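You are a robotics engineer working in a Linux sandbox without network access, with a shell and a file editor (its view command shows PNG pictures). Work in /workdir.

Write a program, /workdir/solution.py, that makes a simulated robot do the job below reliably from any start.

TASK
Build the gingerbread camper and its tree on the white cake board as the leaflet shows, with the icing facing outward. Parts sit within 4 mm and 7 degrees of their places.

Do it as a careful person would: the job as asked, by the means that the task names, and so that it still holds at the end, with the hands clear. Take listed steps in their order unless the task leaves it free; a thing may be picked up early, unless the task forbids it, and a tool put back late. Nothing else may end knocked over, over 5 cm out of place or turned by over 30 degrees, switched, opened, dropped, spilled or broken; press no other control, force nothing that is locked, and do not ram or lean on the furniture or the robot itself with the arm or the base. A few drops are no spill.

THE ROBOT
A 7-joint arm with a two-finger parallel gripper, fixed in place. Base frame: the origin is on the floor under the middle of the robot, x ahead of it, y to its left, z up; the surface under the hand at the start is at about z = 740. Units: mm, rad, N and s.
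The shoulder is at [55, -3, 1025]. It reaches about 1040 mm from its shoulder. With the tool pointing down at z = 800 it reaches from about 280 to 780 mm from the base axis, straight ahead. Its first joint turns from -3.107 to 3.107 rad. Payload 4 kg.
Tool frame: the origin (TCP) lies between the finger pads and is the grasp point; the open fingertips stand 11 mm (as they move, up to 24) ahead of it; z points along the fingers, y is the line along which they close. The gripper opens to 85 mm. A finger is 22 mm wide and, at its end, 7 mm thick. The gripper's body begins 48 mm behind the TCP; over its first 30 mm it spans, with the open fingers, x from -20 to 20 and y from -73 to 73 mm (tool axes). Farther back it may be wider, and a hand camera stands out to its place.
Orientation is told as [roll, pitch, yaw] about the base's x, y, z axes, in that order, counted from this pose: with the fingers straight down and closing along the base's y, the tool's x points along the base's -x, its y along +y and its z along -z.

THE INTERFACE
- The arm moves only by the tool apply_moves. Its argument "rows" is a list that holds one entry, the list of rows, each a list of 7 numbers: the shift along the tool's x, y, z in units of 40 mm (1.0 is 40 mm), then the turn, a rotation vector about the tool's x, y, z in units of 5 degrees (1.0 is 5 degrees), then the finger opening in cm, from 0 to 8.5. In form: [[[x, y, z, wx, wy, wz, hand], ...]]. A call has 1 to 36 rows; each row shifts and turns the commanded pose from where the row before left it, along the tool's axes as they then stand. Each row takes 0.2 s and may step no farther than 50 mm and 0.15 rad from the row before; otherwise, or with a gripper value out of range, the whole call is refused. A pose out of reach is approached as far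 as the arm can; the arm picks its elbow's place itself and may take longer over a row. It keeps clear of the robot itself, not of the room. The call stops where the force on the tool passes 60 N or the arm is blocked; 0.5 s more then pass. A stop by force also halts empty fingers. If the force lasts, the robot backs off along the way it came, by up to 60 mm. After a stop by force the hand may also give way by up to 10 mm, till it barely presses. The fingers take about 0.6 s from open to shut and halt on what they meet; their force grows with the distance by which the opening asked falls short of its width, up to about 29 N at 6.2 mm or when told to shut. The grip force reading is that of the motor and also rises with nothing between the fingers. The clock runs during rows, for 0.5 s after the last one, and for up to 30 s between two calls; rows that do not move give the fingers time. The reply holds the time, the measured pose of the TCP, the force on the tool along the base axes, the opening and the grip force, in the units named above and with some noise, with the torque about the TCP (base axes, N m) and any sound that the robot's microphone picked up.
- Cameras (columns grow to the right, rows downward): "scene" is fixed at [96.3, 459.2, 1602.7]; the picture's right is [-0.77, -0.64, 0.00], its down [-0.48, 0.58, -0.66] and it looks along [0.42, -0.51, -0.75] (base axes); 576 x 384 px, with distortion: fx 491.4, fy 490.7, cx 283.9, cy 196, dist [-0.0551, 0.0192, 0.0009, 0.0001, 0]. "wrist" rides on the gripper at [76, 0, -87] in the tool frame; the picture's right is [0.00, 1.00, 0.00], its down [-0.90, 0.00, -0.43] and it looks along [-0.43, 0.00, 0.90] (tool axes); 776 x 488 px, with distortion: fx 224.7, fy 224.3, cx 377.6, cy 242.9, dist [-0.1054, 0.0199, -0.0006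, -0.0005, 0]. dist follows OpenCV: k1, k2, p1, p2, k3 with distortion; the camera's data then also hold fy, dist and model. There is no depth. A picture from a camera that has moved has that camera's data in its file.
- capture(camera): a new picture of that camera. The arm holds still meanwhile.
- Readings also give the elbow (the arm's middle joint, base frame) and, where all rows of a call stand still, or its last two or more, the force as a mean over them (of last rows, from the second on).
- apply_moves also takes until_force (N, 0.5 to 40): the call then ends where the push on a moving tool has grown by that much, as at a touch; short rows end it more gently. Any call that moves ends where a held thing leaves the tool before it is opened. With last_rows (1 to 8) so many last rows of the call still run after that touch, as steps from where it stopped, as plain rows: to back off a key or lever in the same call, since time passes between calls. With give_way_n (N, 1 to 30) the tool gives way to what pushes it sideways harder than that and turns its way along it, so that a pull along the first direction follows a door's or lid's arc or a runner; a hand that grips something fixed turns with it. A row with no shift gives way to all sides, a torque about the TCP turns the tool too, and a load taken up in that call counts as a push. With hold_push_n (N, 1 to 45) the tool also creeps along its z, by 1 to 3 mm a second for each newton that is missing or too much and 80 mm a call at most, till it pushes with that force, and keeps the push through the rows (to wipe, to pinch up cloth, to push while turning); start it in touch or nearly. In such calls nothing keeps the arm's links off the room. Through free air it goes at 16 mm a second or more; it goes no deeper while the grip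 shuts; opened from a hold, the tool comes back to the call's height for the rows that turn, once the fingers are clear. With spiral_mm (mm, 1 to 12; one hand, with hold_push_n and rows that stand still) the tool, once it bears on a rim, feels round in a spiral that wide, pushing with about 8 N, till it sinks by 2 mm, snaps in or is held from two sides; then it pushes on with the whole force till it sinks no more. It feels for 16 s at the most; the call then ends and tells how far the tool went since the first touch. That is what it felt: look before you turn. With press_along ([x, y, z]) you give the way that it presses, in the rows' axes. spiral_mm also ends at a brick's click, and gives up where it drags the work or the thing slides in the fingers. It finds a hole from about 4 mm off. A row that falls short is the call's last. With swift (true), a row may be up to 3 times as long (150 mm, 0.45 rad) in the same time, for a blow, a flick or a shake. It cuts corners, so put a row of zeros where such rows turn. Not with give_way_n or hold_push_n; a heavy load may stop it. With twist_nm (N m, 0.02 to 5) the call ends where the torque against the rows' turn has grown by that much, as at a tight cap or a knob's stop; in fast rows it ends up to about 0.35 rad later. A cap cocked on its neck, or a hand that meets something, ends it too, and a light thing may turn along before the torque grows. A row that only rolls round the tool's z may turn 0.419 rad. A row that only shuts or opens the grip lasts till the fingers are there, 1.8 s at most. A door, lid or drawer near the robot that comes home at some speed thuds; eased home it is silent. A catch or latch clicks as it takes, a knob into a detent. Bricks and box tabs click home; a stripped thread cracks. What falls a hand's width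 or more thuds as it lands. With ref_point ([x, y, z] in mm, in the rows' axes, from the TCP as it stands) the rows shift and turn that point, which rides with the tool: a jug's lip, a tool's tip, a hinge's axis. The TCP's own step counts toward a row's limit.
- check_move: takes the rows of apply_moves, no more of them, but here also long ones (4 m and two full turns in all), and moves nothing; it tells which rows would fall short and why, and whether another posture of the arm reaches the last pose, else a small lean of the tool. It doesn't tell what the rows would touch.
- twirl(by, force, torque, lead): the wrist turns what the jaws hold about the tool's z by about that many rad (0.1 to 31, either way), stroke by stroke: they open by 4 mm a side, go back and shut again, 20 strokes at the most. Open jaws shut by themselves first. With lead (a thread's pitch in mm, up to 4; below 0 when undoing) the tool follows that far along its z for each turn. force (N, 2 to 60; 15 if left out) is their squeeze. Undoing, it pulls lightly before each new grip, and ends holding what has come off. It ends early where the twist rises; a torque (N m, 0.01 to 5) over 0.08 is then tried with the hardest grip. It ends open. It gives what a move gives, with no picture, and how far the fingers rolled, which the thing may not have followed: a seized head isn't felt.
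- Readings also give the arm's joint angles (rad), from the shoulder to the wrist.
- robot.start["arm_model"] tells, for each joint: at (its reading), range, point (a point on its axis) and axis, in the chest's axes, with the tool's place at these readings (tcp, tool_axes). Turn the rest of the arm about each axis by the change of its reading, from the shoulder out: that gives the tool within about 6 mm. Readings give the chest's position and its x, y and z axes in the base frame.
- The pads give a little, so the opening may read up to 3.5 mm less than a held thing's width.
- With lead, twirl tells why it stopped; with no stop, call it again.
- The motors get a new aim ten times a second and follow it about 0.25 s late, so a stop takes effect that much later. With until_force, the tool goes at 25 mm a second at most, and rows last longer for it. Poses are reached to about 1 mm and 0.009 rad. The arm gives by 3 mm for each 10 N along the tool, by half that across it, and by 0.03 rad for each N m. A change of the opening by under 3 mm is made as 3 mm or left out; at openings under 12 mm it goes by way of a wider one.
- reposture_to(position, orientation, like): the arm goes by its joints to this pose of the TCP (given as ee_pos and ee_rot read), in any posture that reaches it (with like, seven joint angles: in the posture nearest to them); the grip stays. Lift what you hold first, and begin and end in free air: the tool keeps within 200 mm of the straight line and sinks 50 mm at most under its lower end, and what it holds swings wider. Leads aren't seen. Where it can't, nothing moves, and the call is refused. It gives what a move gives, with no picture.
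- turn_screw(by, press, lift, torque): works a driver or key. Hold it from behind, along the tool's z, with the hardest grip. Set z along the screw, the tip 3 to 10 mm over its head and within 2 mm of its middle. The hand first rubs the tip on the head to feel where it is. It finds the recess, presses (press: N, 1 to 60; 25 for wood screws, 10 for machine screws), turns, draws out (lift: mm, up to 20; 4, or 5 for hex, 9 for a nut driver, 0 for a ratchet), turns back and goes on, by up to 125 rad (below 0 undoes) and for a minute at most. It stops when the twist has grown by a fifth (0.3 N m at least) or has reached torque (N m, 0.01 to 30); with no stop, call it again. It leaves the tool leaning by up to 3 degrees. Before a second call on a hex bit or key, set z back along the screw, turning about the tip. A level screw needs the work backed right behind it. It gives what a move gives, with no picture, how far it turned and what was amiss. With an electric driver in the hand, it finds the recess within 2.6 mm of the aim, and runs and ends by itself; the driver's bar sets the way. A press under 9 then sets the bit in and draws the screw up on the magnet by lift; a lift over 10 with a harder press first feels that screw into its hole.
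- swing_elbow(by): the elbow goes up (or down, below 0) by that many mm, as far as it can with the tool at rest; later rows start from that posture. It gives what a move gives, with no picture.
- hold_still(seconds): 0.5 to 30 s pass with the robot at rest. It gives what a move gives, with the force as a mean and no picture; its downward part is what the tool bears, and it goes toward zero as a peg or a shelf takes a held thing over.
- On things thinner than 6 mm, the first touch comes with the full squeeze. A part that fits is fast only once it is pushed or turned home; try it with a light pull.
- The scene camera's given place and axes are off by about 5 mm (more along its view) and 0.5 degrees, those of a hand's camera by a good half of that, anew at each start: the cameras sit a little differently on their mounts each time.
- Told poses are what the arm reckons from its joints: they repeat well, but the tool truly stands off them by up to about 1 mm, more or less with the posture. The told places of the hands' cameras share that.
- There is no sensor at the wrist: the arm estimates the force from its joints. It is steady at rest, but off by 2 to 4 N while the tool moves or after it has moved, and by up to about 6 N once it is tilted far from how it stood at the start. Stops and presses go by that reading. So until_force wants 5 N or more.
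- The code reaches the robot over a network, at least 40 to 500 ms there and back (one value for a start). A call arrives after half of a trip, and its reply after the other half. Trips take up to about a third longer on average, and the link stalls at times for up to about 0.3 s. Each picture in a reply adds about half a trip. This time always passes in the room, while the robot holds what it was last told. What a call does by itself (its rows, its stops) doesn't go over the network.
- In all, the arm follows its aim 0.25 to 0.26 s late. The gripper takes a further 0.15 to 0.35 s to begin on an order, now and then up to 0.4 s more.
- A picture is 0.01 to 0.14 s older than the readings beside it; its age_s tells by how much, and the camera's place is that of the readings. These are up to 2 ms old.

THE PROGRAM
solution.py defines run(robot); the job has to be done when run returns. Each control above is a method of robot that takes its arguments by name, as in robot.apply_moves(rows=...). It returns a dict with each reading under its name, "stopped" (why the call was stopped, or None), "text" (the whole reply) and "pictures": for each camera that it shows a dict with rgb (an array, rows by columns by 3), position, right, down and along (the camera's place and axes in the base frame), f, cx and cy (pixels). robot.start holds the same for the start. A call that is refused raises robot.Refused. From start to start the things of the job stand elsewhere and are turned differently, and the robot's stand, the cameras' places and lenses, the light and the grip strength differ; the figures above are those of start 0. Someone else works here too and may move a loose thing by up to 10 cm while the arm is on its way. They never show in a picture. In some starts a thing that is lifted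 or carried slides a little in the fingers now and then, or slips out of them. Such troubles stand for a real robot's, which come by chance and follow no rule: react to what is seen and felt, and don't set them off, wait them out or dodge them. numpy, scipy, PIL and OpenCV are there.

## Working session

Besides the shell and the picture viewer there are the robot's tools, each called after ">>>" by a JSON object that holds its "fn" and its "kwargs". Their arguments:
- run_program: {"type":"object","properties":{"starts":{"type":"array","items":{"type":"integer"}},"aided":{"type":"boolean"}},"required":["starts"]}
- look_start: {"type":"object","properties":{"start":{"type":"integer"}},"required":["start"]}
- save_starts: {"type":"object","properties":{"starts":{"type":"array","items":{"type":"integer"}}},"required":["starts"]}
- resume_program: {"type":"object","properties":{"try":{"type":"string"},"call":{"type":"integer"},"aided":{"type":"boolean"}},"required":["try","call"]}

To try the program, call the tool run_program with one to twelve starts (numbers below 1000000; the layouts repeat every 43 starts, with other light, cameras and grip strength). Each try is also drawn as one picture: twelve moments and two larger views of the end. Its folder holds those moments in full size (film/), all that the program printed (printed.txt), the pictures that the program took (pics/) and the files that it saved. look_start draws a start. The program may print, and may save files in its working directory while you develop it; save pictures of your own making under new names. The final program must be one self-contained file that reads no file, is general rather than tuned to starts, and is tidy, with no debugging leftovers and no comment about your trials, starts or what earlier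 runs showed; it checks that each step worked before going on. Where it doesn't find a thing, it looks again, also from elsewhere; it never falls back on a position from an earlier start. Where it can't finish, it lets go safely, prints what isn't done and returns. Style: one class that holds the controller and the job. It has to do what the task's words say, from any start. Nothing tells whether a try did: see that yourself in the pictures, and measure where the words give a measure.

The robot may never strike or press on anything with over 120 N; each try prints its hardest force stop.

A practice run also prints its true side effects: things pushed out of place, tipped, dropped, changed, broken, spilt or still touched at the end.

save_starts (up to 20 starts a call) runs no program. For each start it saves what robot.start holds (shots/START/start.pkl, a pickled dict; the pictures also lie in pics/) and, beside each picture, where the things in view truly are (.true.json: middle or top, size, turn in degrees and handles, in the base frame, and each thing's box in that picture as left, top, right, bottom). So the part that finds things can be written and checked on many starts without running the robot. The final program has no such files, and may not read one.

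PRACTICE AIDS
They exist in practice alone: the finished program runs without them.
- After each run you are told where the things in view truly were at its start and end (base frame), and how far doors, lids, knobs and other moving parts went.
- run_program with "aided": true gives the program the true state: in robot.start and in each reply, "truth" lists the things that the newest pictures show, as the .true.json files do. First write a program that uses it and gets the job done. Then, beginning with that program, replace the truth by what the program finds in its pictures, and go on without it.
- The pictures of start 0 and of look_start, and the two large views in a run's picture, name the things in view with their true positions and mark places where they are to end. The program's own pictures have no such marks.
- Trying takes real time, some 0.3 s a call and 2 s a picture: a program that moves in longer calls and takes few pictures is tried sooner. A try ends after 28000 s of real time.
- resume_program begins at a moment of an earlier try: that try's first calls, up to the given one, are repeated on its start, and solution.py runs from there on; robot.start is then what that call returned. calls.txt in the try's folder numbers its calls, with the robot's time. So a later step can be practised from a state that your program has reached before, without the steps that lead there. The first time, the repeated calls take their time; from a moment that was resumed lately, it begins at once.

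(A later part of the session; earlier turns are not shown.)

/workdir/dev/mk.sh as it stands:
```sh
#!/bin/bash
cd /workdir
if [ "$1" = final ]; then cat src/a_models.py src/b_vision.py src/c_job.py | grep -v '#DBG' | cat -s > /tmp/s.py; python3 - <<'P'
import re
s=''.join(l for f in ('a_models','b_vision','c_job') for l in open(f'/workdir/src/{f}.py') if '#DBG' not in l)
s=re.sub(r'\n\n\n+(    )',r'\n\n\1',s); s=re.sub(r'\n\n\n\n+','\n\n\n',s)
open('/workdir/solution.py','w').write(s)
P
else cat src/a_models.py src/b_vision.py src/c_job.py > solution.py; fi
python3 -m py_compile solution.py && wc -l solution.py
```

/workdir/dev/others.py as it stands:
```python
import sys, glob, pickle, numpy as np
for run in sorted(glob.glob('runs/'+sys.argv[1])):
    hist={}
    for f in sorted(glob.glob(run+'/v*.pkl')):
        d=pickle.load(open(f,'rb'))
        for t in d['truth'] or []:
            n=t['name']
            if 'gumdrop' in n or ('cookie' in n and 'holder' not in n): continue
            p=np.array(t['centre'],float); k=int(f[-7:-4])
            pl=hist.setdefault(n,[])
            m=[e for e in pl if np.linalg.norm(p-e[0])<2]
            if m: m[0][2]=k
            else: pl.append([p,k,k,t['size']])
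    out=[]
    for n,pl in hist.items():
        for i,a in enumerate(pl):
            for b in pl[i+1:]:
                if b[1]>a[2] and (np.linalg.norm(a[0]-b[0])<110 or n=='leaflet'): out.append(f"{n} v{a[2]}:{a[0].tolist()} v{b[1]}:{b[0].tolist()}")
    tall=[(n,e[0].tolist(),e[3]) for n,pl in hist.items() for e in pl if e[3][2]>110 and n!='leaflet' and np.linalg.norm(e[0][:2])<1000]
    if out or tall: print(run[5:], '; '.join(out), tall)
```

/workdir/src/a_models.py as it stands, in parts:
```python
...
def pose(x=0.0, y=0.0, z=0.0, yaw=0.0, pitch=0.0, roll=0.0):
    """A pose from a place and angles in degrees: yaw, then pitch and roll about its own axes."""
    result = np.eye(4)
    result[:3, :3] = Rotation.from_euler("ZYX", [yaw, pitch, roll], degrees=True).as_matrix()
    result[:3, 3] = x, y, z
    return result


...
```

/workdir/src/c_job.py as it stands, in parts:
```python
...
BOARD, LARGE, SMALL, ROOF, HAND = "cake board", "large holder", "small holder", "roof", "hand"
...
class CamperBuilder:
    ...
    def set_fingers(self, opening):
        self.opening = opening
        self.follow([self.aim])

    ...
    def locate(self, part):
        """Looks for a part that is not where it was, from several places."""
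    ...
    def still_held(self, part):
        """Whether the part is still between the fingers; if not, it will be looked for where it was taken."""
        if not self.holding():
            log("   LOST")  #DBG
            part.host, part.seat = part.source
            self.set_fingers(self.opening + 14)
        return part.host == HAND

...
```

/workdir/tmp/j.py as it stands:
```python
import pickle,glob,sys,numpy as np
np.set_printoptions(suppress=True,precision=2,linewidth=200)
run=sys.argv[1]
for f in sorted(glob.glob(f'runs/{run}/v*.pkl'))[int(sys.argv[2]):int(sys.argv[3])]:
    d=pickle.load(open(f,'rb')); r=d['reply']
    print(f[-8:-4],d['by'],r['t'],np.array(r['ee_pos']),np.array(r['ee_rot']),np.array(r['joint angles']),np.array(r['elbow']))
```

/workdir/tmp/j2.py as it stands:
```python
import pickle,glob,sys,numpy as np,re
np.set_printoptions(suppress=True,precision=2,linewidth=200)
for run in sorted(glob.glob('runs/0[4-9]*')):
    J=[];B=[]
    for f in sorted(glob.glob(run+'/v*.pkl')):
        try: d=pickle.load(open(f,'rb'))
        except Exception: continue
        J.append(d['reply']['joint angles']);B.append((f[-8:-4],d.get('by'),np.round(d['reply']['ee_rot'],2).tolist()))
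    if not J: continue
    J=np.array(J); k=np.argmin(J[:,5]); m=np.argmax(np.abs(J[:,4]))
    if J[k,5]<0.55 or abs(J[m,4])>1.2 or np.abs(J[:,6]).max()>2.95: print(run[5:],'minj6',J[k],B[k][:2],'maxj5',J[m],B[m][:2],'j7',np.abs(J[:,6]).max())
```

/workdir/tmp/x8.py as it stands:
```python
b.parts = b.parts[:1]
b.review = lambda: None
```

>>> {"fn": "run_program", "kwargs": {"starts": [156,176,61,63,99,71], "aided": true}}

```text
start 156: the program ran to its end; ended at 759 s after 454 calls; force stops 0; side effects: none; picture: runs/063_start156/film.png
truly, at the start (base frame, mm): slotted cake board middle [446.0, -541.0, 751.0], turned -38.0 degrees; door side cookie middle [593.0, -185.0, 801.0], turned -164.0 degrees; window side cookie middle [613.0, -258.0, 801.0], turned 16.0 degrees; end wall cookie middle [680.0, -317.0, 793.0], turned -164.0 degrees; chocolate wheel cookie middle [199.0, -623.0, 771.0], turned -131.0 degrees; end wall cookie middle [587.0, -343.0, 793.0], turned -164.0 degrees; chocolate wheel cookie middle [139.0, -692.0, 771.0], turned -131.0 degrees; roof cookie middle [310.0, -838.0, 751.0], turned 61.0 degrees; red gumdrop middle [99.0, -670.0, 772.0], turned -131.0 degrees; green gumdrop middle [171.0, -586.0, 772.0], turned -131.0 degrees; yellow gumdrop middle [135.0, -628.0, 772.0], turned -131.0 degrees; forked tree cookie middle [241.0, -659.0, 792.0], turned -131.0 degrees; pointed tree cookie middle [180.0, -728.0, 796.0], turned -131.0 degrees; large cookie holder middle [613.0, -258.0, 751.0], turned -164.0 degrees; small cookie holder middle [176.0, -664.0, 751.0], turned -131.0 degrees
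truly, at the end (base frame, mm): slotted cake board middle [446.0, -541.0, 751.0], turned -38.0 degrees; door side cookie middle [393.0, -547.0, 801.0], turned -38.0 degrees; window side cookie middle [439.0, -489.0, 801.0], turned 142.0 degrees; end wall cookie middle [368.0, -480.0, 793.0], turned -128.0 degrees; chocolate wheel cookie middle [367.0, -546.0, 771.0], turned 141.0 degrees; roof cookie middle [417.0, -517.0, 855.0], turned -39.0 degrees; red gumdrop middle [378.0, -486.0, 861.0], turned -98.0 degrees; green gumdrop middle [442.0, -566.0, 861.0], turned -130.0 degrees; yellow gumdrop middle [470.0, -532.0, 861.0], turned -99.0 degrees; forked tree cookie middle [518.0, -599.0, 792.0], turned -39.0 degrees; pointed tree cookie middle [518.0, -599.0, 809.0], turned -129.0 degrees; leaflet middle [683.0, -711.0, 873.0], turned -133.0 degrees; large cookie holder middle [613.0, -258.0, 751.0], turned -164.0 degrees; small cookie holder middle [176.0, -664.0, 751.0], turned -131.0 degrees
The camper and its tree are built.

start 176: the program ran to its end; ended at 680 s after 410 calls; force stops 0; side effects: none; picture: runs/063_start176/film.png
truly, at the start (base frame, mm): slotted cake board middle [500.0, -84.0, 751.0], turned -82.0 degrees; door side cookie middle [430.0, 212.0, 801.0], turned -77.0 degrees; window side cookie middle [503.0, 229.0, 801.0], turned 103.0 degrees; end wall cookie middle [565.0, 293.0, 793.0], turned -77.0 degrees; chocolate wheel cookie middle [360.0, -341.0, 771.0], turned -86.0 degrees; end wall cookie middle [587.0, 199.0, 793.0], turned -77.0 degrees; chocolate wheel cookie middle [367.0, -432.0, 771.0], turned -86.0 degrees; roof cookie middle [562.0, -353.0, 751.0], turned 2.0 degrees; red gumdrop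 middle [323.0, -445.0, 772.0], turned -86.0 degrees; green gumdrop middle [315.0, -335.0, 772.0], turned -86.0 degrees; yellow gumdrop middle [319.0, -390.0, 772.0], turned -86.0 degrees; forked tree cookie middle [415.0, -336.0, 792.0], turned -86.0 degrees; pointed tree cookie middle [422.0, -428.0, 796.0], turned -86.0 degrees; small cookie holder middle [374.0, -386.0, 751.0], turned -86.0 degrees; leaflet middle [793.0, -2.0, 873.0], turned -90.0 degrees
truly, at the end (base frame, mm): slotted cake board middle [500.0, -84.0, 751.0], turned -82.0 degrees; door side cookie middle [458.0, -53.0, 801.0], turned -82.0 degrees; window side cookie middle [531.0, -43.0, 801.0], turned 98.0 degrees; end wall cookie middle [503.0, -109.0, 793.0], turned 8.0 degrees; chocolate wheel cookie middle [439.0, -33.0, 771.0], turned -82.0 degrees; roof cookie middle [495.0, -48.0, 855.0], turned -82.0 degrees; red gumdrop middle [488.0, 2.0, 861.0], turned -22.0 degrees; green gumdrop middle [479.0, -100.0, 861.0], turned -52.0 degrees; yellow gumdrop middle [524.0, -95.0, 861.0], turned -52.0 degrees; forked tree cookie middle [512.0, -177.0, 792.0], turned -82.0 degrees; pointed tree cookie middle [512.0, -177.0, 809.0], turned 8.0 degrees; leaflet middle [793.0, -2.0, 873.0], turned -90.0 degrees; large cookie holder middle [503.0, 229.0, 751.0], turned -77.0 degrees; small cookie holder middle [374.0, -386.0, 751.0], turned -86.0 degrees
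The camper and its tree are built.

start 61: the program ran to its end; ended at 792 s after 422 calls; force stops 0; side effects: none; picture: runs/063_start61/film.png
truly, at the start (base frame, mm): slotted cake board middle [370.0, -495.0, 751.0], turned 108.0 degrees; door side cookie middle [496.0, -230.0, 801.0], turned -134.0 degrees; window side cookie middle [551.0, -282.0, 801.0], turned 46.0 degrees; end wall cookie middle [638.0, -299.0, 793.0], turned -134.0 degrees; chocolate wheel cookie middle [201.0, -644.0, 771.0], turned -154.0 degrees; end wall cookie middle [572.0, -368.0, 793.0], turned -134.0 degrees; chocolate wheel cookie middle [118.0, -684.0, 771.0], turned -154.0 degrees; roof cookie middle [305.0, -836.0, 751.0], turned -156.0 degrees; red gumdrop middle [90.0, -648.0, 772.0], turned -154.0 degrees; green gumdrop middle [189.0, -600.0, 772.0], turned -154.0 degrees; yellow gumdrop middle [140.0, -624.0, 772.0], turned -154.0 degrees; forked tree cookie middle [225.0, -693.0, 792.0], turned -154.0 degrees; pointed tree cookie middle [142.0, -734.0, 796.0], turned -154.0 degrees; large cookie holder middle [551.0, -282.0, 751.0], turned -134.0 degrees
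truly, at the end (base frame, mm): slotted cake board middle [370.0, -495.0, 751.0], turned 108.0 degrees; door side cookie middle [417.0, -519.0, 801.0], turned 108.0 degrees; window side cookie middle [346.0, -542.0, 801.0], turned -72.0 degrees; chocolate wheel cookie middle [338.0, -568.0, 771.0], turned -72.0 degrees; roof cookie middle [381.0, -531.0, 855.0], turned 108.0 degrees; red gumdrop middle [396.0, -579.0, 861.0], turned -132.0 degrees; green gumdrop middle [386.0, -477.0, 861.0], turned -132.0 degrees; yellow gumdrop middle [344.0, -491.0, 861.0], turned -133.0 degrees; forked tree cookie middle [340.0, -406.0, 792.0], turned -72.0 degrees; pointed tree cookie middle [340.0, -406.0, 809.0], turned 18.0 degrees; large cookie holder middle [551.0, -282.0, 751.0], turned -134.0 degrees; leaflet middle [658.0, -702.0, 873.0], turned -126.0 degrees; small cookie holder middle [164.0, -673.0, 751.0], turned -154.0 degrees
The camper and its tree are built.

start 63: the program ran to its end; ended at 625 s after 393 calls; force stops 0; side effects: none; picture: runs/063_start63/film.png
truly, at the start (base frame, mm): slotted cake board middle [392.0, -372.0, 751.0], turned 134.0 degrees; door side cookie middle [527.0, -176.0, 801.0], turned -118.0 degrees; window side cookie middle [593.0, -211.0, 801.0], turned 62.0 degrees; end wall cookie middle [682.0, -203.0, 793.0], turned -118.0 degrees; chocolate wheel cookie middle [185.0, -516.0, 771.0], turned -134.0 degrees; end wall cookie middle [637.0, -288.0, 793.0], turned -118.0 degrees; chocolate wheel cookie middle [120.0, -582.0, 771.0], turned -134.0 degrees; roof cookie middle [374.0, -767.0, 751.0], turned 37.0 degrees; red gumdrop middle [82.0, -557.0, 772.0], turned -134.0 degrees; green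 gumdrop middle [159.0, -478.0, 772.0], turned -134.0 degrees; yellow gumdrop middle [120.0, -517.0, 772.0], turned -134.0 degrees; forked tree cookie middle [224.0, -555.0, 792.0], turned -134.0 degrees; pointed tree cookie middle [160.0, -620.0, 796.0], turned -134.0 degrees; small cookie holder middle [160.0, -556.0, 751.0], turned -134.0 degrees; leaflet middle [615.0, -539.0, 873.0], turned -135.0 degrees; large cookie holder middle [593.0, -211.0, 751.0], turned -118.0 degrees
truly, at the end (base frame, mm): slotted cake board middle [392.0, -372.0, 751.0], turned 134.0 degrees; door side cookie middle [444.0, -372.0, 801.0], turned 134.0 degrees; window side cookie middle [391.0, -423.0, 801.0], turned -46.0 degrees; end wall cookie middle [375.0, -354.0, 793.0], turned -136.0 degrees; chocolate wheel cookie middle [395.0, -451.0, 771.0], turned 134.0 degrees; roof cookie middle [418.0, -397.0, 856.0], turned 134.0 degrees; red gumdrop middle [452.0, -433.0, 861.0], turned -107.0 degrees; green gumdrop middle [398.0, -345.0, 861.0], turned -107.0 degrees; yellow gumdrop middle [368.0, -376.0, 861.0], turned -106.0 degrees; forked tree cookie middle [328.0, -305.0, 792.0], turned -46.0 degrees; pointed tree cookie middle [328.0, -305.0, 809.0], turned -136.0 degrees; leaflet middle [615.0, -539.0, 873.0], turned -135.0 degrees; large cookie holder middle [593.0, -211.0, 751.0], turned -118.0 degrees; small cookie holder middle [160.0, -556.0, 751.0], turned -134.0 degrees
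The camper and its tree are built.

start 99: the program ran to its end; ended at 716 s after 470 calls; force stops 0; side effects: none; picture: runs/063_start99/film.png
truly, at the start (base frame, mm): slotted cake board middle [322.0, -493.0, 751.0], turned 139.0 degrees; door side cookie middle [522.0, -187.0, 801.0], turned -161.0 degrees; window side cookie middle [546.0, -258.0, 801.0], turned 19.0 degrees; end wall cookie middle [615.0, -314.0, 793.0], turned -161.0 degrees; chocolate wheel cookie middle [124.0, -604.0, 771.0], turned -100.0 degrees; end wall cookie middle [524.0, -345.0, 793.0], turned -161.0 degrees; chocolate wheel cookie middle [108.0, -695.0, 771.0], turned -100.0 degrees; roof cookie middle [274.0, -832.0, 751.0], turned -23.0 degrees; red gumdrop middle [62.0, -696.0, 772.0], turned -100.0 degrees; green gumdrop middle [81.0, -587.0, 772.0], turned -100.0 degrees; yellow gumdrop middle [72.0, -641.0, 772.0], turned -100.0 degrees; forked tree cookie middle [178.0, -614.0, 792.0], turned -100.0 degrees; pointed tree cookie middle [162.0, -704.0, 796.0], turned -100.0 degrees; small cookie holder middle [126.0, -651.0, 751.0], turned -100.0 degrees
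truly, at the end (base frame, mm): slotted cake board middle [322.0, -493.0, 751.0], turned 139.0 degrees; door side cookie middle [374.0, -489.0, 801.0], turned 139.0 degrees; window side cookie middle [326.0, -545.0, 801.0], turned -41.0 degrees; end wall cookie middle [303.0, -477.0, 793.0], turned -131.0 degrees; chocolate wheel cookie middle [400.0, -492.0, 771.0], turned 139.0 degrees; roof cookie middle [349.0, -517.0, 855.0], turned 139.0 degrees; red gumdrop middle [387.0, -550.0, 861.0], turned -71.0 degrees; green gumdrop middle [325.0, -466.0, 861.0], turned -71.0 degrees; yellow gumdrop middle [296.0, -500.0, 861.0], turned -71.0 degrees; forked tree cookie middle [252.0, -431.0, 792.0], turned -41.0 degrees; pointed tree cookie middle [251.0, -431.0, 809.0], turned -131.0 degrees; leaflet middle [647.0, -656.0, 873.0], turned -119.0 degrees; large cookie holder middle [546.0, -258.0, 751.0], turned -161.0 degrees; small cookie holder middle [126.0, -651.0, 751.0], turned -100.0 degrees
The camper and its tree are built.

start 71: the program ran to its end; ended at 795 s after 452 calls; force stops 0; side effects: none; picture: runs/063_start71/film.png
truly, at the start (base frame, mm): slotted cake board middle [391.0, -457.0, 751.0], turned -30.0 degrees; door side cookie middle [518.0, -249.0, 801.0], turned -115.0 degrees; window side cookie middle [587.0, -280.0, 801.0], turned 65.0 degrees; end wall cookie middle [675.0, -268.0, 793.0], turned -115.0 degrees; chocolate wheel cookie middle [182.0, -550.0, 771.0], turned -152.0 degrees; end wall cookie middle [635.0, -355.0, 793.0], turned -115.0 degrees; chocolate wheel cookie middle [100.0, -593.0, 771.0], turned -152.0 degrees; roof cookie middle [220.0, -822.0, 751.0], turned 80.0 degrees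; red gumdrop middle [71.0, -558.0, 772.0], turned -152.0 degrees; green gumdrop middle [169.0, -506.0, 772.0], turned -152.0 degrees; yellow gumdrop middle [120.0, -532.0, 772.0], turned -152.0 degrees; forked tree cookie middle [207.0, -599.0, 792.0], turned -152.0 degrees; pointed tree cookie middle [126.0, -642.0, 796.0], turned -152.0 degrees; small cookie holder middle [146.0, -581.0, 751.0], turned -152.0 degrees
truly, at the end (base frame, mm): slotted cake board middle [391.0, -457.0, 751.0], turned -30.0 degrees; door side cookie middle [340.0, -470.0, 801.0], turned -30.0 degrees; window side cookie middle [376.0, -406.0, 801.0], turned 150.0 degrees; chocolate wheel cookie middle [365.0, -381.0, 771.0], turned 151.0 degrees; end wall cookie middle [304.0, -408.0, 793.0], turned -120.0 degrees; roof cookie middle [357.0, -438.0, 855.0], turned -30.0 degrees; red gumdrop middle [313.0, -413.0, 861.0], turned -120.0 degrees; green gumdrop middle [389.0, -481.0, 861.0], turned -120.0 degrees; yellow gumdrop middle [411.0, -443.0, 861.0], turned -120.0 degrees; forked tree cookie middle [471.0, -503.0, 792.0], turned -30.0 degrees; pointed tree cookie middle [471.0, -502.0, 809.0], turned -120.0 degrees; leaflet middle [656.0, -636.0, 873.0], turned -141.0 degrees; large cookie holder middle [587.0, -280.0, 751.0], turned -115.0 degrees; small cookie holder middle [146.0, -581.0, 751.0], turned -152.0 degrees
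The camper and its tree are built.
```

```bash
cd /workdir; python dev/judge.py '063_*'; python dev/others.py '063*'; grep -H 'NOTE\|stopped\|LOST\|FAILED\|HEARD\|plan roof\| lag ' runs/063*/log.txt | cut -c6-190; sed -i "s#runs/0\[4-9\]\*#runs/063*#; s/J\[k,5\]<0.55/True/" tmp/j2.py; python tmp/j2.py; sed -n 1,16p runs/063_start176/log.txt
```

```text
063_start61 OK worst 1.9 closings 21 maxF 5.7 views 100
063_start63 OK worst 2.5 closings 21 maxF 6.6 views 100
063_start71 OK worst 2.7 closings 23 maxF 6.2 views 108
063_start99 OK worst 2.5 closings 24 maxF 5.0 views 110
063_start156 OK worst 1.5 closings 22 maxF 7.4 views 110
     in-hand: [(104, 'pointed tree', [-0.7, -0.4, -0.9], 10), (105, 'pointed tree', [-0.5, -1.1, -1.0], 8), (106, 'pointed tree', [-0.2, 0.5, 0.4], 7)]
063_start176 OK worst 1.7 closings 21 maxF 7.9 views 103
     [green gumdrop] ring height 0.40 share 0.84 NOTE
063_start156/log.txt:   plan roof: cost 7.2 large holder heading 180 pitch 54 lean 0 goal 1
063_start156/log.txt:   plan roof: cost 0.5 cake board heading 0 pitch 0 lean 0 goal 0
063_start176/log.txt:   plan roof: cost 0.4 cake board heading 0 pitch 0 lean 0 goal 0
063_start176/log.txt:   ring height 0.40 share 0.84 NOTE
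063_start61/log.txt:   plan roof: cost 5.1 cake board heading 90 pitch 30 lean 0 goal 0
063_start63/log.txt:   plan roof: cost 5.1 cake board heading 270 pitch 30 lean 0 goal 0
063_start71/log.txt:   plan roof: cost 4.0 large holder heading 180 pitch 30 lean 0 goal 11
063_start71/log.txt:   plan roof: cost 0.6 cake board heading 0 pitch 0 lean 0 goal 0
063_start99/log.txt:   plan roof: cost 6.1 large holder heading 270 pitch 38 lean 0 goal 14
063_start99/log.txt:   plan roof: cost 0.2 cake board heading 180 pitch 0 lean 0 goal 0
063_start156 minj6 [-0.91  1.49  0.58  0.47  0.39  0.84 -1.43] ('v052', 'reach_for') maxj5 [-0.95  1.01 -0.13  1.53 -1.13  0.93  2.37] ('v058', 'carry') j7 2.464
063_start176 minj6 [-0.27  0.57 -0.25  2.05  0.25  0.55 -0.02] ('v025', 'carry') maxj5 [-0.26  0.51 -0.42  1.81  0.81  0.94  1.26] ('v065', 'look_round') j7 2.248
063_start61 minj6 [-1.29  0.63 -0.54  1.82  0.61  0.69 -0.84] ('v089', 'carry') maxj5 [-1.17  0.78 -0.7   1.43  0.99  1.19  1.32] ('v071', 'look_round') j7 2.346
063_start63 minj6 [-1.24  1.2   0.02  0.82 -0.3   0.65  0.52] ('v052', 'reach_for') maxj5 [-0.62  0.54  0.6   1.79 -0.88  1.02 -1.22] ('v074', 'look_round') j7 2.286
063_start71 minj6 [ 0.15  0.88  0.67  1.68 -0.08  0.42 -0.99] ('v056', 'carry') maxj5 [-0.79  0.55  0.69  1.8  -0.93  1.05 -1.18] ('v091', 'look_round') j7 2.279
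063_start99 minj6 [-1.29  0.95 -0.7   1.75 -0.26  0.44  1.6 ] ('v058', 'carry') maxj5 [-0.93  0.62  0.52  1.62 -0.85  1.05 -1.32] ('v084', 'look_round') j7 2.286
   search cake board: [506.2 -70.7 762.    0.    0.  -82.4] merit 0.81
   search cake board: [498.2 -78.8 762.    0.    0.  -81.8] merit 0.92
calibration [-0.71  2.48  1.4  -0.38  0.33  0.35  5.48  0.15 -0.22] [0.21 0.24 0.1  0.06 0.05 0.04 0.04 0.03 0.04] 0.9959363359295632
   search large holder: [509.1 246.4 762.    0.    0.  -76.6] merit 0.53
   search large holder: [502.3 229.2 762.    0.    0.  -77.2] merit 0.64
   search small holder: [ 376.  -378.   762.     0.     0.   -85.4] merit 0.66
   search small holder: [ 373.3 -385.4  762.     0.     0.   -85.7] merit 0.77
   search roof: [778.1 -62.1 740.    0.    0.   96.6] merit 0.21
   search roof: [782.4 -61.6 740.    0.    0.   89.1] merit 0.22
   search roof: [ 709.2 -117.2  740.     0.     0.   -11.1] merit 0.03
   search roof: [ 846.5 -260.2  740.    -0.    -0.  -131. ] merit 0.04
   search roof: [ 561.  -352.9  740.     0.     0.     2.1] merit 0.71
   search roof: [ 561.9 -352.6  740.     0.     0.     2.1] merit 0.76
STEP first wheel 88.4
   plan first wheel: cost 0.2 cake board heading 90 pitch 0 lean 0 goal 1
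   v13 fit small holder: [-0.2   0.35 -0.07] +-[0.09 0.06 0.06] share 0.89 n 675 colour 0.82 area 22058 least 0.84
```

```bash
cd /workdir && python dev/mkres.py 059_start156 60 tmp/x8.py
```

```text
1484 solution.py
step roof call 234 (if no scene pictures were taken) 78 77
```

>>> {"fn": "resume_program", "kwargs": {"try": "059_start156", "call": 234, "aided": true}}

```text
start 156: the program ran to its end; ended at 505 s after 55 calls; force stops 0; side effects: none; picture: runs/064_start156/film.png
truly, at the start (base frame, mm): slotted cake board middle [446.0, -541.0, 751.0], turned -38.0 degrees; door side cookie middle [593.0, -185.0, 801.0], turned -164.0 degrees; window side cookie middle [613.0, -258.0, 801.0], turned 16.0 degrees; end wall cookie middle [680.0, -317.0, 793.0], turned -164.0 degrees; chocolate wheel cookie middle [199.0, -623.0, 771.0], turned -131.0 degrees; end wall cookie middle [587.0, -343.0, 793.0], turned -164.0 degrees; chocolate wheel cookie middle [139.0, -692.0, 771.0], turned -131.0 degrees; roof cookie middle [310.0, -838.0, 751.0], turned 61.0 degrees; red gumdrop middle [99.0, -670.0, 772.0], turned -131.0 degrees; green gumdrop middle [171.0, -586.0, 772.0], turned -131.0 degrees; yellow gumdrop middle [135.0, -628.0, 772.0], turned -131.0 degrees; forked tree cookie middle [241.0, -659.0, 792.0], turned -131.0 degrees; pointed tree cookie middle [180.0, -728.0, 796.0], turned -131.0 degrees; large cookie holder middle [613.0, -258.0, 751.0], turned -164.0 degrees; small cookie holder middle [176.0, -664.0, 751.0], turned -131.0 degrees
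truly, at the end (base frame, mm): slotted cake board middle [446.0, -541.0, 751.0], turned -38.0 degrees; door side cookie middle [393.0, -547.0, 801.0], turned -38.0 degrees; window side cookie middle [440.0, -489.0, 801.0], turned 142.0 degrees; end wall cookie middle [368.0, -479.0, 793.0], turned -128.0 degrees; chocolate wheel cookie middle [367.0, -545.0, 771.0], turned 142.0 degrees; roof cookie middle [416.0, -518.0, 856.0], turned -38.0 degrees; red gumdrop middle [99.0, -670.0, 772.0], turned -131.0 degrees; green gumdrop middle [171.0, -586.0, 772.0], turned -131.0 degrees; yellow gumdrop middle [135.0, -628.0, 772.0], turned -131.0 degrees; forked tree cookie middle [241.0, -659.0, 792.0], turned -131.0 degrees; pointed tree cookie middle [180.0, -728.0, 796.0], turned -131.0 degrees; small cookie holder middle [176.0, -664.0, 751.0], turned -131.0 degrees; leaflet middle [683.0, -711.0, 873.0], turned -133.0 degrees; large cookie holder middle [613.0, -257.0, 751.0], turned -164.0 degrees
The camper and its tree are built.
```

```bash
cd /workdir; cut -c1-200 runs/064_start156/log.txt | head -40; python tmp/j.py 063_start176 48 58
cat > tmp/x30.py <<'E'
b.parts = b.parts[:1]
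b.review = lambda: None
roof = b.things[ROOF]
roof.source = (None, pose(562, -353, 740, 2))
b.set_fingers(b.reply["grip_width"] + 12)
b.still_held(roof)
b.locate(roof)
E

```

```text
STEP roof 414.2
   plan roof: cost 1.6 cake board heading 270 pitch 0 lean 0 goal 0
   NOTE unwind [-0.202, 0.85, 0.539, 1.044, 2.735, -1.344, -1.316]
   NOTE unwound [-0.447, 0.332, -0.016, 1.285, 0.007, 1.529, -0.005] None 430.2
   v1 fit large holder: [-0.19 -0.63  0.06] +-[0.08 0.08 0.08] share 0.92 n 877 colour 0.83 area 28250 least 0.88
   v1 fit roof: [ 0.37 -0.02  0.02] +-[0.09 0.08 0.11] share 0.92 n 615 colour 0.73 area 11518 least 0.91
   v2 fit large holder: [-0.57  0.63 -0.04] +-[0.06 0.06 0.06] share 0.78 n 792 colour 0.83 area 54067 least 0.64
   v2 fit roof: [0.46 0.   0.02] +-[0.08 0.06 0.09] share 0.79 n 592 colour 0.75 area 20945 least 0.71
   v3 fit roof: [-0.18  0.13] +-[0.08 0.05] share 0.81 n 548 colour 0.70 area 27152 least 0.76
   aside [-0.02 -0.1  -0.22  0.   -0.11 -0.27]
   grip asked 33.55 gap 33.9 force 1.0 [0.4, 0.1, 0.1]
   grip asked 32.20 gap 33.9 force 7.4 [0.4, 0.3, -0.2]
   closed 33.9 7.4 [0.4, 0.3, -0.2] [-0.06 -0.37  0.18  0.   -0.11 -0.27]
   lifted 33.9 7.1 [0.5, 0.1, -2.0]
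   v4 fit roof: [-0.09 -0.5   0.16 -0.24 -0.23] +-[0.07 0.07 0.11 0.16 0.07] share 0.80 n 581 colour 0.72 area 26656 least 0.74
   stopped: stopped in row 6: the held thing left the tool; the commanded pose is now the measured one [-3.125e+02  3.650e+01 -1.500e+00 -5.000e-01 -2.000e-01  1.702e+02] [-0.5, 0.1, -0.4] 0.1 [-0.597
   LOST
   v6 fit roof: [ 0.15 -8.54 -1.11] +-[0.1  0.08 0.1 ] share 0.95 n 585 colour 0.77 area 11949 least 0.92
   v7 fit roof: [ 0.03 -0.25  0.07] +-[0.09 0.08 0.1 ] share 0.95 n 593 colour 0.78 area 13436 least 0.93
   plan roof: cost 1.6 cake board heading 270 pitch 0 lean 0 goal 0
   v8 fit roof: [-0.37  0.04  0.06] +-[0.11 0.1  0.13] share 0.92 n 527 colour 0.73 area 9097 least 0.89
   v9 fit roof: [-0.15 -0.08 -0.01] +-[0.08 0.06 0.08] share 0.78 n 592 colour 0.75 area 21100 least 0.71
   v10 fit roof: [-0.1   0.02] +-[0.08 0.05] share 0.82 n 568 colour 0.68 area 27371 least 0.76
   aside [ 0.06  0.32 -0.41 -0.23  0.17  0.26]
   grip asked 33.55 gap 33.9 force 0.5 [1.1, 0.5, -0.1]
   grip asked 32.20 gap 33.9 force 7.2 [0.9, 0.5, -0.2]
   closed 33.9 7.2 [0.9, 0.5, -0.2] [ 0.02  0.14 -0.21 -0.23  0.12  0.26]
   lifted 33.9 6.9 [0.4, 1.3, -2.2]
   v11 fit roof: [ 0.07 -0.31  0.34  0.01  0.1 ] +-[0.07 0.07 0.11 0.17 0.07] share 0.81 n 570 colour 0.73 area 26800 least 0.76
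   v12 fit roof: [-0.94  0.15 -0.01  0.14  0.04] +-[0.07 0.08 0.11 0.16 0.07] share 0.78 n 525 colour 0.79 area 26527 least 0.70
   v12 fit cake board: [ 0.14 -0.02  0.12] +-[0.17 0.07 0.06] share 0.79 n 588 colour 0.80 area 13667 least 0.70
   v13 fit roof: [ 0.17  0.16  0.03 -0.11  0.02] +-[0.07 0.08 0.12 0.17 0.07] share 0.81 n 548 colour 0.77 area 26578 least 0.73
   v13 fit cake board: [-0.26  0.01 -0.1 ] +-[0.13 0.06 0.04] share 0.84 n 608 colour 0.80 area 18454 least 0.67
   v14 fit roof: [-0.03  0.1  -0.05  0.18  0.04] +-[0.07 0.08 0.12 0.17 0.07] share 0.84 n 568 colour 0.72 area 26548 least 0.77
   v14 fit cake board: [-0.32 -0.15  0.04] +-[0.13 0.05 0.04] share 0.86 n 552 colour 0.84 area 21373 least 0.79
   above [-0.14  0.14  0.44  0.4   0.1  -0.1 ] -83
   down [-0.35  0.04 -0.26  0.4   0.1  -0.1 ] [-0.6, 0.3, 0.3]
   seated [-0.02  0.1   0.36] [-0.5, 0.3, 0.8] 33.9 7.4
   v15 fit roof: [-0.19  0.12 -0.12 -0.22  0.61  0.23] +-[0.12 0.11 0.18 0.23 0.3  0.13] share 0.75 n 516 colour 0.79 area 19805 least 0.60
STEP review 0
v049 carry 335.6 [456.2 -52.3 987.6] [ 0.    0.   -1.43] [-0.68  0.36 -0.74  1.72  0.26  1.16  1.58] [ 169.1  -96.9 1420.1]
v050 carry 338.9 [454.7 -53.1 935.9] [ 0.   -0.   -1.44] [-0.64  0.43 -0.7   1.81  0.32  1.01  1.52] [ 191.9 -107.  1410. ]
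v051 carry 342.9 [455.2 -52.3 862.4] [ 0.   -0.   -1.43] [-0.57  0.54 -0.62  1.92  0.43  0.81  1.43] [ 236.  -121.  1387.2]
v052 inspect 356.0 [456.7 -52.1 899.5] [ 0.01 -0.01 -1.43] [-0.6   0.48 -0.66  1.87  0.37  0.91  1.48] [ 212.9 -113.  1400. ]
v053 reach_for 361.0 [ 562.2 -353.1  915. ] [-0.  -0.  -3.1] [-0.69  0.84 -0.17  1.    0.13  1.31  0.58] [ 299.2 -203.1 1306. ]
v054 reach_for 366.4 [ 562.7 -352.7  808.5] [-0.  -0.  -3.1] [-0.68  0.95 -0.15  1.13  0.14  1.07  0.56] [ 322.1 -220.2 1269. ]
v055 reach_for 370.1 [ 562.4 -353.   772.2] [-0.  -0.  -3.1] [-0.68  1.   -0.14  1.16  0.14  1.    0.56] [ 331.  -227.2 1251.9]
v056 pick 376.2 [ 562.8 -353.5  791.3] [-0.  -0.  -3.1] [-0.68  0.98 -0.15  1.14  0.14  1.03  0.56] [ 327.  -224.  1261.1]
v057 carry 384.2 [494.1 -47.9 910.6] [0.   0.   1.71] [-0.01  0.45  0.14  1.75 -0.08  0.95 -1.24] [ 243.    -7.1 1403.9]
v058 carry 386.3 [494.3 -47.5 889.8] [0.   0.   1.71] [-0.01  0.48  0.14  1.78 -0.08  0.89 -1.24] [ 254.1   -7.  1398.2]
```

```bash
cd /workdir && python dev/mkres.py 063_start176 57 tmp/x30.py; grep capture runs/063_start176/calls.txt | sed -n 56,59p
```

```text
1484 solution.py
step roof call 222 (if no scene pictures were taken) 104 103
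217 370.2 s capture
222 376.4 s capture
225 384.4 s capture
227 386.4 s capture
```

>>> {"fn": "resume_program", "kwargs": {"try": "063_start176", "call": 225, "aided": true}}

```text
start 176: the program ran to its end; ended at 514 s after 61 calls; force stops 0; side effects: none; picture: runs/065_start176/film.png
truly, at the start (base frame, mm): slotted cake board middle [500.0, -84.0, 751.0], turned -82.0 degrees; door side cookie middle [430.0, 212.0, 801.0], turned -77.0 degrees; window side cookie middle [503.0, 229.0, 801.0], turned 103.0 degrees; end wall cookie middle [565.0, 293.0, 793.0], turned -77.0 degrees; chocolate wheel cookie middle [360.0, -341.0, 771.0], turned -86.0 degrees; end wall cookie middle [587.0, 199.0, 793.0], turned -77.0 degrees; chocolate wheel cookie middle [367.0, -432.0, 771.0], turned -86.0 degrees; roof cookie middle [562.0, -353.0, 751.0], turned 2.0 degrees; red gumdrop middle [323.0, -445.0, 772.0], turned -86.0 degrees; green gumdrop middle [315.0, -335.0, 772.0], turned -86.0 degrees; yellow gumdrop middle [319.0, -390.0, 772.0], turned -86.0 degrees; forked tree cookie middle [415.0, -336.0, 792.0], turned -86.0 degrees; pointed tree cookie middle [422.0, -428.0, 796.0], turned -86.0 degrees; small cookie holder middle [374.0, -386.0, 751.0], turned -86.0 degrees; leaflet middle [793.0, -2.0, 873.0], turned -90.0 degrees
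truly, at the end (base frame, mm): slotted cake board middle [500.0, -84.0, 751.0], turned -82.0 degrees; door side cookie middle [458.0, -53.0, 801.0], turned -82.0 degrees; window side cookie middle [531.0, -43.0, 801.0], turned 98.0 degrees; end wall cookie middle [503.0, -109.0, 793.0], turned 8.0 degrees; chocolate wheel cookie middle [439.0, -33.0, 771.0], turned -82.0 degrees; roof cookie middle [495.0, -48.0, 855.0], turned -82.0 degrees; red gumdrop middle [323.0, -445.0, 772.0], turned -86.0 degrees; green gumdrop middle [315.0, -335.0, 772.0], turned -86.0 degrees; yellow gumdrop middle [319.0, -390.0, 772.0], turned -86.0 degrees; forked tree cookie middle [415.0, -336.0, 792.0], turned -86.0 degrees; pointed tree cookie middle [422.0, -428.0, 796.0], turned -86.0 degrees; leaflet middle [793.0, -2.0, 873.0], turned -90.0 degrees; large cookie holder middle [503.0, 229.0, 751.0], turned -77.0 degrees; small cookie holder middle [374.0, -386.0, 751.0], turned -86.0 degrees
The camper and its tree are built.
```

```bash
cd /workdir; cut -c1-200 runs/065_start176/log.txt | head -60
```

```text
   LOST
   v1 fit roof: [-0.23  7.22 -0.26] +-[1.13 1.32 4.98] share 0.00 n 2 colour 0.37 area 10700 least 0.00
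   search roof: [ 629.5 -548.9  740.     0.     0.   150.3] merit 0.01
   search roof: [ 781.3 -111.7  740.     0.     0.   -89.2] merit 0.22
   search roof: [ 523.9  -10.4  740.    -0.    -0.  -115. ] merit 0.04
   search roof: [ 717.5 -156.9  740.     0.     0.   -82.9] merit 0.06
   search roof: [ 574.3 -558.3  740.     0.     0.   -45.5] merit 0.01
   search roof: [ 218.1 -416.7  740.     0.     0.    72.9] merit 0.01
   search roof: [ 726.9 -149.8  740.     0.     0.   -59.9] merit 0.07
   search roof: [ 733.7 -146.7  740.     0.     0.    72.6] merit 0.09
   search roof: [-277.4 -280.6  740.     0.     0.   175.1] merit 0.01
   search roof: [704.9 602.3 740.   -0.   -0.  -96.6] merit 0.07
   v13 fit roof: [ 0.33  0.11 -5.13  0.32  0.01  0.13] +-[0.06 0.07 0.23 0.38 0.29 0.07] share 0.97 n 1363 colour 0.76 area 36957 least 0.95
   v13 fit roof: [-0.27 -0.1  -5.34 -0.1   0.06  0.17] +-[0.08 0.07 0.27 0.41 0.32 0.09] share 0.53 n 758 colour 0.68 area 36877 least 0.40
   v14 fit roof: [-0.06  0.43  0.02] +-[0.06 0.06 0.07] share 0.89 n 648 colour 0.81 area 29727 least 0.89
STEP roof 481.1
   plan roof: cost 0.5 cake board heading 0 pitch 0 lean 0 goal 0
   v15 fit roof: [-0.08 -0.51 -0.12] +-[0.06 0.08 0.09] share 0.85 n 576 colour 0.78 area 21528 least 0.83
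   v16 fit roof: [-0.33 -0.06] +-[0.05 0.06] share 0.81 n 606 colour 0.77 area 30851 least 0.79
   aside [-0.07 -0.29 -0.19  0.15  0.05 -0.1 ]
   grip asked 25.55 gap 25.9 force 1.0 [-0.3, 0.0, 2.5]
   grip asked 24.20 gap 25.9 force 7.9 [-0.4, 0.1, 2.3]
   closed 25.9 7.9 [-0.4, 0.1, 2.3] [-0.18 -0.26  0.11  0.04  0.05 -0.1 ]
   lifted 25.9 7.7 [-0.4, 0.8, -2.2]
   v17 fit roof: [-0.61  0.12  0.09  0.11 -0.1 ] +-[0.06 0.07 0.11 0.1  0.07] share 0.83 n 601 colour 0.77 area 29714 least 0.79
   v18 fit roof: [ 0.02 -0.05 -0.04 -0.01  0.02] +-[0.06 0.07 0.11 0.11 0.07] share 0.83 n 608 colour 0.78 area 29678 least 0.76
   v18 fit cake board: [0.04 0.43 0.04] +-[0.09 0.16 0.09] share 0.93 n 253 colour 0.92 area 24408 least 0.81
   v19 fit roof: [ 0.04  0.02  0.07 -0.01  0.01] +-[0.06 0.07 0.11 0.11 0.07] share 0.82 n 600 colour 0.75 area 29712 least 0.77
   v19 fit cake board: [-0.12 -0.14 -0.05] +-[0.13 0.19 0.12] share 0.88 n 189 colour 0.91 area 29182 least 0.66
   above [-0.14 -0.29 -0.15  0.23  0.26 -0.07] -265
   down [ 0.29 -0.43  0.35  0.23  0.21 -0.07] [-1.7, -0.9, 1.4]
   seated [ 0.16 -0.03 -0.05] [-0.4, -2.0, 0.9] 25.9 7.7
   v20 fit roof: [ 0.24  0.44 -0.16  0.41 -0.23  0.01] +-[0.08 0.09 0.19 0.39 0.16 0.1 ] share 0.86 n 584 colour 0.76 area 21252 least 0.76
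STEP review 0
```

```bash
cd /workdir && dev/mk.sh final && awk 'length>120{print FILENAME": "FNR": "length}' solution.py; grep -n 'DBG\|log(\|truth\|open(\|pickle\|\.note' solution.py; python -m pyflakes solution.py 2>/dev/null; grep -n '#' solution.py; sed -n 1,245p solution.py
```

```text
1444 solution.py
22:# For each kind of surface: its colour, and how far log(R/G), log(B/G) and log(brightness) stray.
446:        logs = np.log(rgb + 4)
448:                         np.log(rgb.mean(axis=-1) + 4)], axis=-1)
22:# For each kind of surface: its colour, and how far log(R/G), log(B/G) and log(brightness) stray.
564:# The leaflet's steps in their order: name, shape, where it waits, where it goes, and the turns
565:# about the upright that leave it as good.
580:# For each sort of part: its width between the fingers, the fingertips' height on it, how far at
581:# most under its width the fingers are sent, the grip force to reach, and how deep it goes into its place.
586:# The headings and pitches from which the hand may take a part; walls, sides and trees are plates.
590:# The tops that a loose gumdrop may lie on: their height and half sizes.
635:    # ---- moving the arm
746:        # The leaflet stands tall behind the kit, so the hand draws in before it goes far sideways,
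747:        # and there it gives up a lean that it only needs far out.
820:            # A gumdrop's width depends on where it is touched, so the fingers feel their way to it.
827:    # ---- what is where
875:    # ---- seeing
989:        # A roof that slipped out over its place lies on the walls.
1010:        # A roof in the hand can hide what lies under it; a look from aside just before then has to do.
1151:    # ---- planning
1172:            # To reach farther the hand leans about the part's foot: a plate can tilt in its groove, but not shift.
1189:            # The tool's pitch when it takes and when it puts, and how far a fingertip's corner then dips.
1222:    # ---- the job
1264:                # A roof that has slid hangs by the very top of its chimney, so it is set back and taken anew.
1292:        # A side wall comes down a little outside, so that it does not brush the end walls.
1312:        # At the limit of its reach the hand leans about the mouth of the slot, so that the part still finds it.
"""Builds the gingerbread camper and its tree on the cake board.

Lengths are in mm. A pose is a 4 x 4 matrix. Every thing of the kit has a shape model, which
is fitted to the edges in the wrist camera's pictures; that camera is calibrated on the board.
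"""
from contextlib import suppress
from copy import copy
from itertools import product
from types import SimpleNamespace

import cv2
import numpy as np
from scipy.linalg import eigh
from scipy.optimize import least_squares
from scipy.spatial.transform import Rotation

TABLE = 740.0
BASE_HEIGHT = 22.0
GUMDROP_MIDDLE = 9.0
UP = np.array([0.0, 0.0, 1.0])

# For each kind of surface: its colour, and how far log(R/G), log(B/G) and log(brightness) stray.
COLOURS = {
    "table": ((135, 139, 118), (0.06, 0.07, 0.30)),
    "white": ((220, 217, 200), (0.08, 0.08, 0.22)),
    "wood": ((168, 141, 95), (0.06, 0.10, 0.32)),
    "cookie": ((116, 68, 41), (0.12, 0.14, 0.40)),
    "chocolate": ((58, 45, 36), (0.12, 0.12, 0.38)),
    "groove": ((70, 54, 34), (0.10, 0.14, 0.40)),
    "slot": ((84, 79, 69), (0.09, 0.09, 0.38)),
    "red": ((165, 52, 42), (0.28, 0.16, 0.38)),
    "yellow": ((186, 150, 32), (0.10, 0.40, 0.38)),
    "green": ((54, 122, 50), (0.20, 0.20, 0.38)),
    "fir": ((54, 86, 44), (0.15, 0.15, 0.42)),
    "blue": ((112, 142, 150), (0.13, 0.11, 0.35)),
    "hand": ((34, 33, 30), (0.10, 0.10, 0.40)),
}
COLOUR_INDEX = {name: index for index, name in enumerate(COLOURS)}
PALETTE, PALETTE_SPREAD = np.array(list(COLOURS.values()), np.float32).transpose(1, 0, 2)


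def pose(x=0.0, y=0.0, z=0.0, yaw=0.0, pitch=0.0, roll=0.0):
    """A pose from a place and angles in degrees: yaw, then pitch and roll about its own axes."""
    result = np.eye(4)
    result[:3, :3] = Rotation.from_euler("ZYX", [yaw, pitch, roll], degrees=True).as_matrix()
    result[:3, 3] = x, y, z
    return result


def nudge(vector):
    """A pose from a shift and a rotation vector in degrees."""
    result = np.eye(4)
    result[:3, :3] = cv2.Rodrigues(np.radians(np.asarray(vector[3:6], float)))[0]
    result[:3, 3] = vector[:3]
    return result


def difference(first, second):
    """The nudge that leads from the first pose to the second, in the first one's axes."""
    step = np.linalg.inv(first) @ second
    return np.r_[step[:3, 3], Rotation.from_matrix(step[:3, :3]).as_rotvec(degrees=True)]


def moved(frame, points):
    return np.asarray(points, float) @ frame[:3, :3].T + frame[:3, 3]


def shifted(frame, shift):
    result = frame.copy()
    result[:3, 3] += shift
    return result


def tilt_of(frame):
    """The angle between a pose's z and the upright, in degrees."""
    return np.degrees(np.arccos(np.clip(frame[2, 2], -1, 1)))


def bearing_of(vector):
    return np.degrees(np.arctan2(vector[1], vector[0]))


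def rectangle(x, y, width, height):
    return np.array([(-1, -1), (1, -1), (1, 1), (-1, 1)]) * (width / 2, height / 2) + (x, y)


def arc(x, y, radius, first, last, count):
    angles = np.radians(np.linspace(first, last, count))
    return np.c_[x + radius * np.cos(angles), y + radius * np.sin(angles)]


def circle(radius, count=20):
    return arc(0, 0, radius, 0, 360, count + 1)[:-1]


def mirrored(right_half):
    half = np.asarray(right_half, float)
    return np.vstack([half, half[::-1] * (-1, 1)])


def patch(outline, level, colour, layer=0.0):
    """A flat face; layer lifts it in the depth test alone, to paint it over its ground."""
    return [(np.c_[outline, np.full(len(outline), float(level))], colour, layer)]


def band(lower, upper, colour):
    return [(np.array([lower[i - 1], lower[i], upper[i], upper[i - 1]]), colour, 0.0)
            for i in range(len(lower))]


def prism(outline, low, high, colour):
    bottom, top = patch(outline, low, colour)[0][0], patch(outline, high, colour)[0][0]
    return [(top, colour, 0.0), (bottom[::-1], colour, 0.0)] + band(bottom, top, colour)


def lathe(profile, colour, x=0.0, y=0.0, count=12):
    loops = [patch(circle(radius, count) + (x, y), level, colour)[0][0] for radius, level in profile]
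    return [face for pair in zip(loops, loops[1:]) for face in band(*pair, colour)]


def placed(frame, faces):
    return [(moved(frame, corners), colour, layer) for corners, colour, layer in faces]


def upright(faces):
    """Stands a flat drawing on its edge, with its upper face toward -y."""
    return placed(pose(roll=90), faces)


def make_shape(faces, smooth=False):
    """Prepares faces for drawing, and lays sample points along their edges."""
    loops, normals, samples = [], [], []
    for index, (corners, _, _) in enumerate(faces):
        following = np.roll(corners, -1, axis=0)
        normal = np.cross(corners, following).sum(axis=0)
        normals.append(normal / np.linalg.norm(normal))
        loop = []
        for start, end in zip(corners, following):
            length = np.linalg.norm(end - start)
            along = (end - start) / length
            loop.extend(np.linspace(start, end, int(length // 10) + 1, endpoint=False))
            count = max(1, round(length / (2.0 if length < 12 else 3.5)))
            outward = np.cross(along, normals[-1])
            samples.extend(np.r_[start + along * length * (k + 0.5) / count, along, outward, index]
                           for k in range(count))
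        loops.append(np.array(loop))
    samples = np.array(samples)
    return SimpleNamespace(
        corners=np.vstack(loops), ends=np.cumsum([0] + [len(loop) for loop in loops]),
        normals=np.array(normals), colours=np.array([COLOUR_INDEX[face[1]] for face in faces]),
        layers=np.array([face[2] for face in faces]), points=samples[:, :3],
        alongs=samples[:, 3:6], outwards=samples[:, 6:9], faces=samples[:, 9].astype(int), smooth=smooth)


def board_faces():
    slots = [(-59, 52.5, 41.4, 12), (-59, -52.5, 41.4, 12), (-37, 37, 61, 7.7), (-37, -37, 61, 7.7),
             (-99, 0, 7.7, 37), (25, 0, 7.7, 37), (93, 0, 37, 7.7)]
    faces = prism(rectangle(0, 0, 280, 170), -BASE_HEIGHT, 0, "white")
    faces += patch(rectangle(0, -77.9, 260, 5.8), 0.2, "red")
    return faces + [face for slot in slots for face in patch(rectangle(*slot), -2, "slot", 2.2)]


def holder_faces(width, depth, grooves):
    faces = prism(rectangle(0, 0, width, depth), -BASE_HEIGHT, 0, "wood")
    return faces + [face for groove in grooves for face in patch(rectangle(*groove), 0, "groove", 0.2)]


def pane(x, y, width, height, colour):
    return (patch(rectangle(x, y, width + 5, height + 5), 4, "white", 0.1)
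            + patch(rectangle(x, y, width, height), 4, colour, 0.2))


def side_faces(panes):
    def rounded(inset):
        return np.vstack([arc(66, 16, 16 - inset, -90, 0, 4), arc(48, 48, 34 - inset, 0, 90, 7)])

    outline = mirrored([(30, -12), (30, 0), *rounded(0), (15, 82), (15, 91)])
    faces = prism(outline, -3.5, 3.5, "cookie")
    faces += patch(mirrored(rounded(3.5)), 4, "white") + patch(mirrored(rounded(6.5)), 4, "cookie", 0.05)
    return upright(faces + [face for item in panes for face in pane(*item)])


def wheel_faces():
    faces = (prism(circle(21.6), -5.4, -1.3, "chocolate") + prism(circle(21.6), 1.3, 5.4, "chocolate")
             + lathe([(21.4, -1.3), (21.4, 1.3)], "white", count=20))
    hub = patch(circle(8.1), 5.7, "white")
    return upright(faces + hub + placed(pose(roll=180), hub))


def roof_faces():
    faces = prism(rectangle(0, 0, 146, 100), 0, 7, "cookie")
    faces += patch(rectangle(0, 0, 143, 97), 7.5, "white") + patch(rectangle(0, 0, 137, 91), 7.5, "cookie", 0.1)
    faces += prism(rectangle(0, 0, 34, 26), 7, 23, "chocolate")
    for y in (-37, 37):
        faces += patch(rectangle(0, y, 32.5, 9), 7, "slot", 0.8)
    for x, y in RINGS.values():
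        faces += lathe([(14, 7), (13.5, 10.5), (10.5, 10.5), (10, 7)], "white", x, y)
    return faces


def gumdrop_faces(colour):
    profile = [(0.5, 0), (7.4, 0), (8.8, 1.2), (8.35, 7.2), (7.9, 12.2),
               (6.8, 16.2), (4.7, 18.7), (2.3, 20.1), (0.5, 20.4)]
    return lathe(profile, colour, count=16)


def hand_faces(opening):
    """A generous outline of the gripper, which hides part of every wrist picture."""
    inner, tip = opening / 2, fingertip(opening)
    pad = [(inner, tip + 1), (inner, tip - 40), (inner + 17, tip - 40), (inner + 9, tip + 1)]
    inner_link = [(inner + 1, tip - 38), (5, -80), (25, -80), (inner + 20, tip - 42)]
    outer_link = [(inner + 12, tip - 38), (50, -80), (78, -80), (inner + 36, tip - 42)]
    faces = placed(pose(yaw=90, roll=90), prism(np.array(pad), -12, 12, "hand")
                   + prism(np.array(inner_link), -20, 20, "hand") + prism(np.array(outer_link), -14, 14, "hand"))
    return faces + placed(pose(yaw=180), faces) + prism(rectangle(0, 0, 70, 80), -85, -66, "hand")


def fingertip(opening):
    """How far the fingertips stand ahead of the TCP."""
    return 24.0 - 13.0 * (opening / 85.0) ** 2.5


WAYS = circle(1, 24)
RINGS = {"yellow": (50, 22), "green": (50, -22), "red": (-50, 0)}
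LARGE_GROOVES = [(0, 0, 65, 11), (0, -75, 65, 11), (48, 75, 41, 11), (-48, 75, 41, 11)]
SMALL_GROOVES = [(-46, -10, 43, 14), (46, -10, 43, 14), (-46, 45, 41, 11), (46, 45, 73, 11)]
END_OUTLINE = mirrored([(18, -12), (18, 0), (32, 0), (32, 75)])
TREE_BOUGHS = [(34, 0), (22, 30), (27, 30), (16, 58), (20, 58)]
FORKED_OUTLINE = mirrored([(18, -12), (18, 0), *TREE_BOUGHS, (13, 72), (4, 72), (4, 36)])
POINTED_OUTLINE = mirrored([(4, 36), (4, 0), *TREE_BOUGHS, (3, 94)])
SHAPES = {name: make_shape(faces, smooth="gumdrop" in name) for name, faces in {
    "board": board_faces(),
    "large holder": holder_faces(190, 200, LARGE_GROOVES),
    "small holder": holder_faces(180, 150, SMALL_GROOVES),
    "wheel": wheel_faces(),
    "end wall": upright(prism(END_OUTLINE, -3.5, 3.5, "cookie") + pane(0, 51.5, 42, 23, "blue")),
    "window side": side_faces([(-34, 54, 44, 24, "blue"), (34, 54, 44, 24, "blue")]),
    "door side": side_faces([(-30, 54, 50, 23, "blue"), (34, 37, 27, 54, "red")]),
    "roof": roof_faces(),
    "forked tree": upright(prism(FORKED_OUTLINE, -3.5, 3.5, "fir")),
    "pointed tree": upright(prism(POINTED_OUTLINE, -3.5, 3.5, "fir")),
    **{f"{colour} gumdrop": gumdrop_faces(colour) for colour in RINGS},
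}.items()}
```

```bash
cd /workdir && cp solution.py dev/final_v2.py
```

```text
(no output)
```

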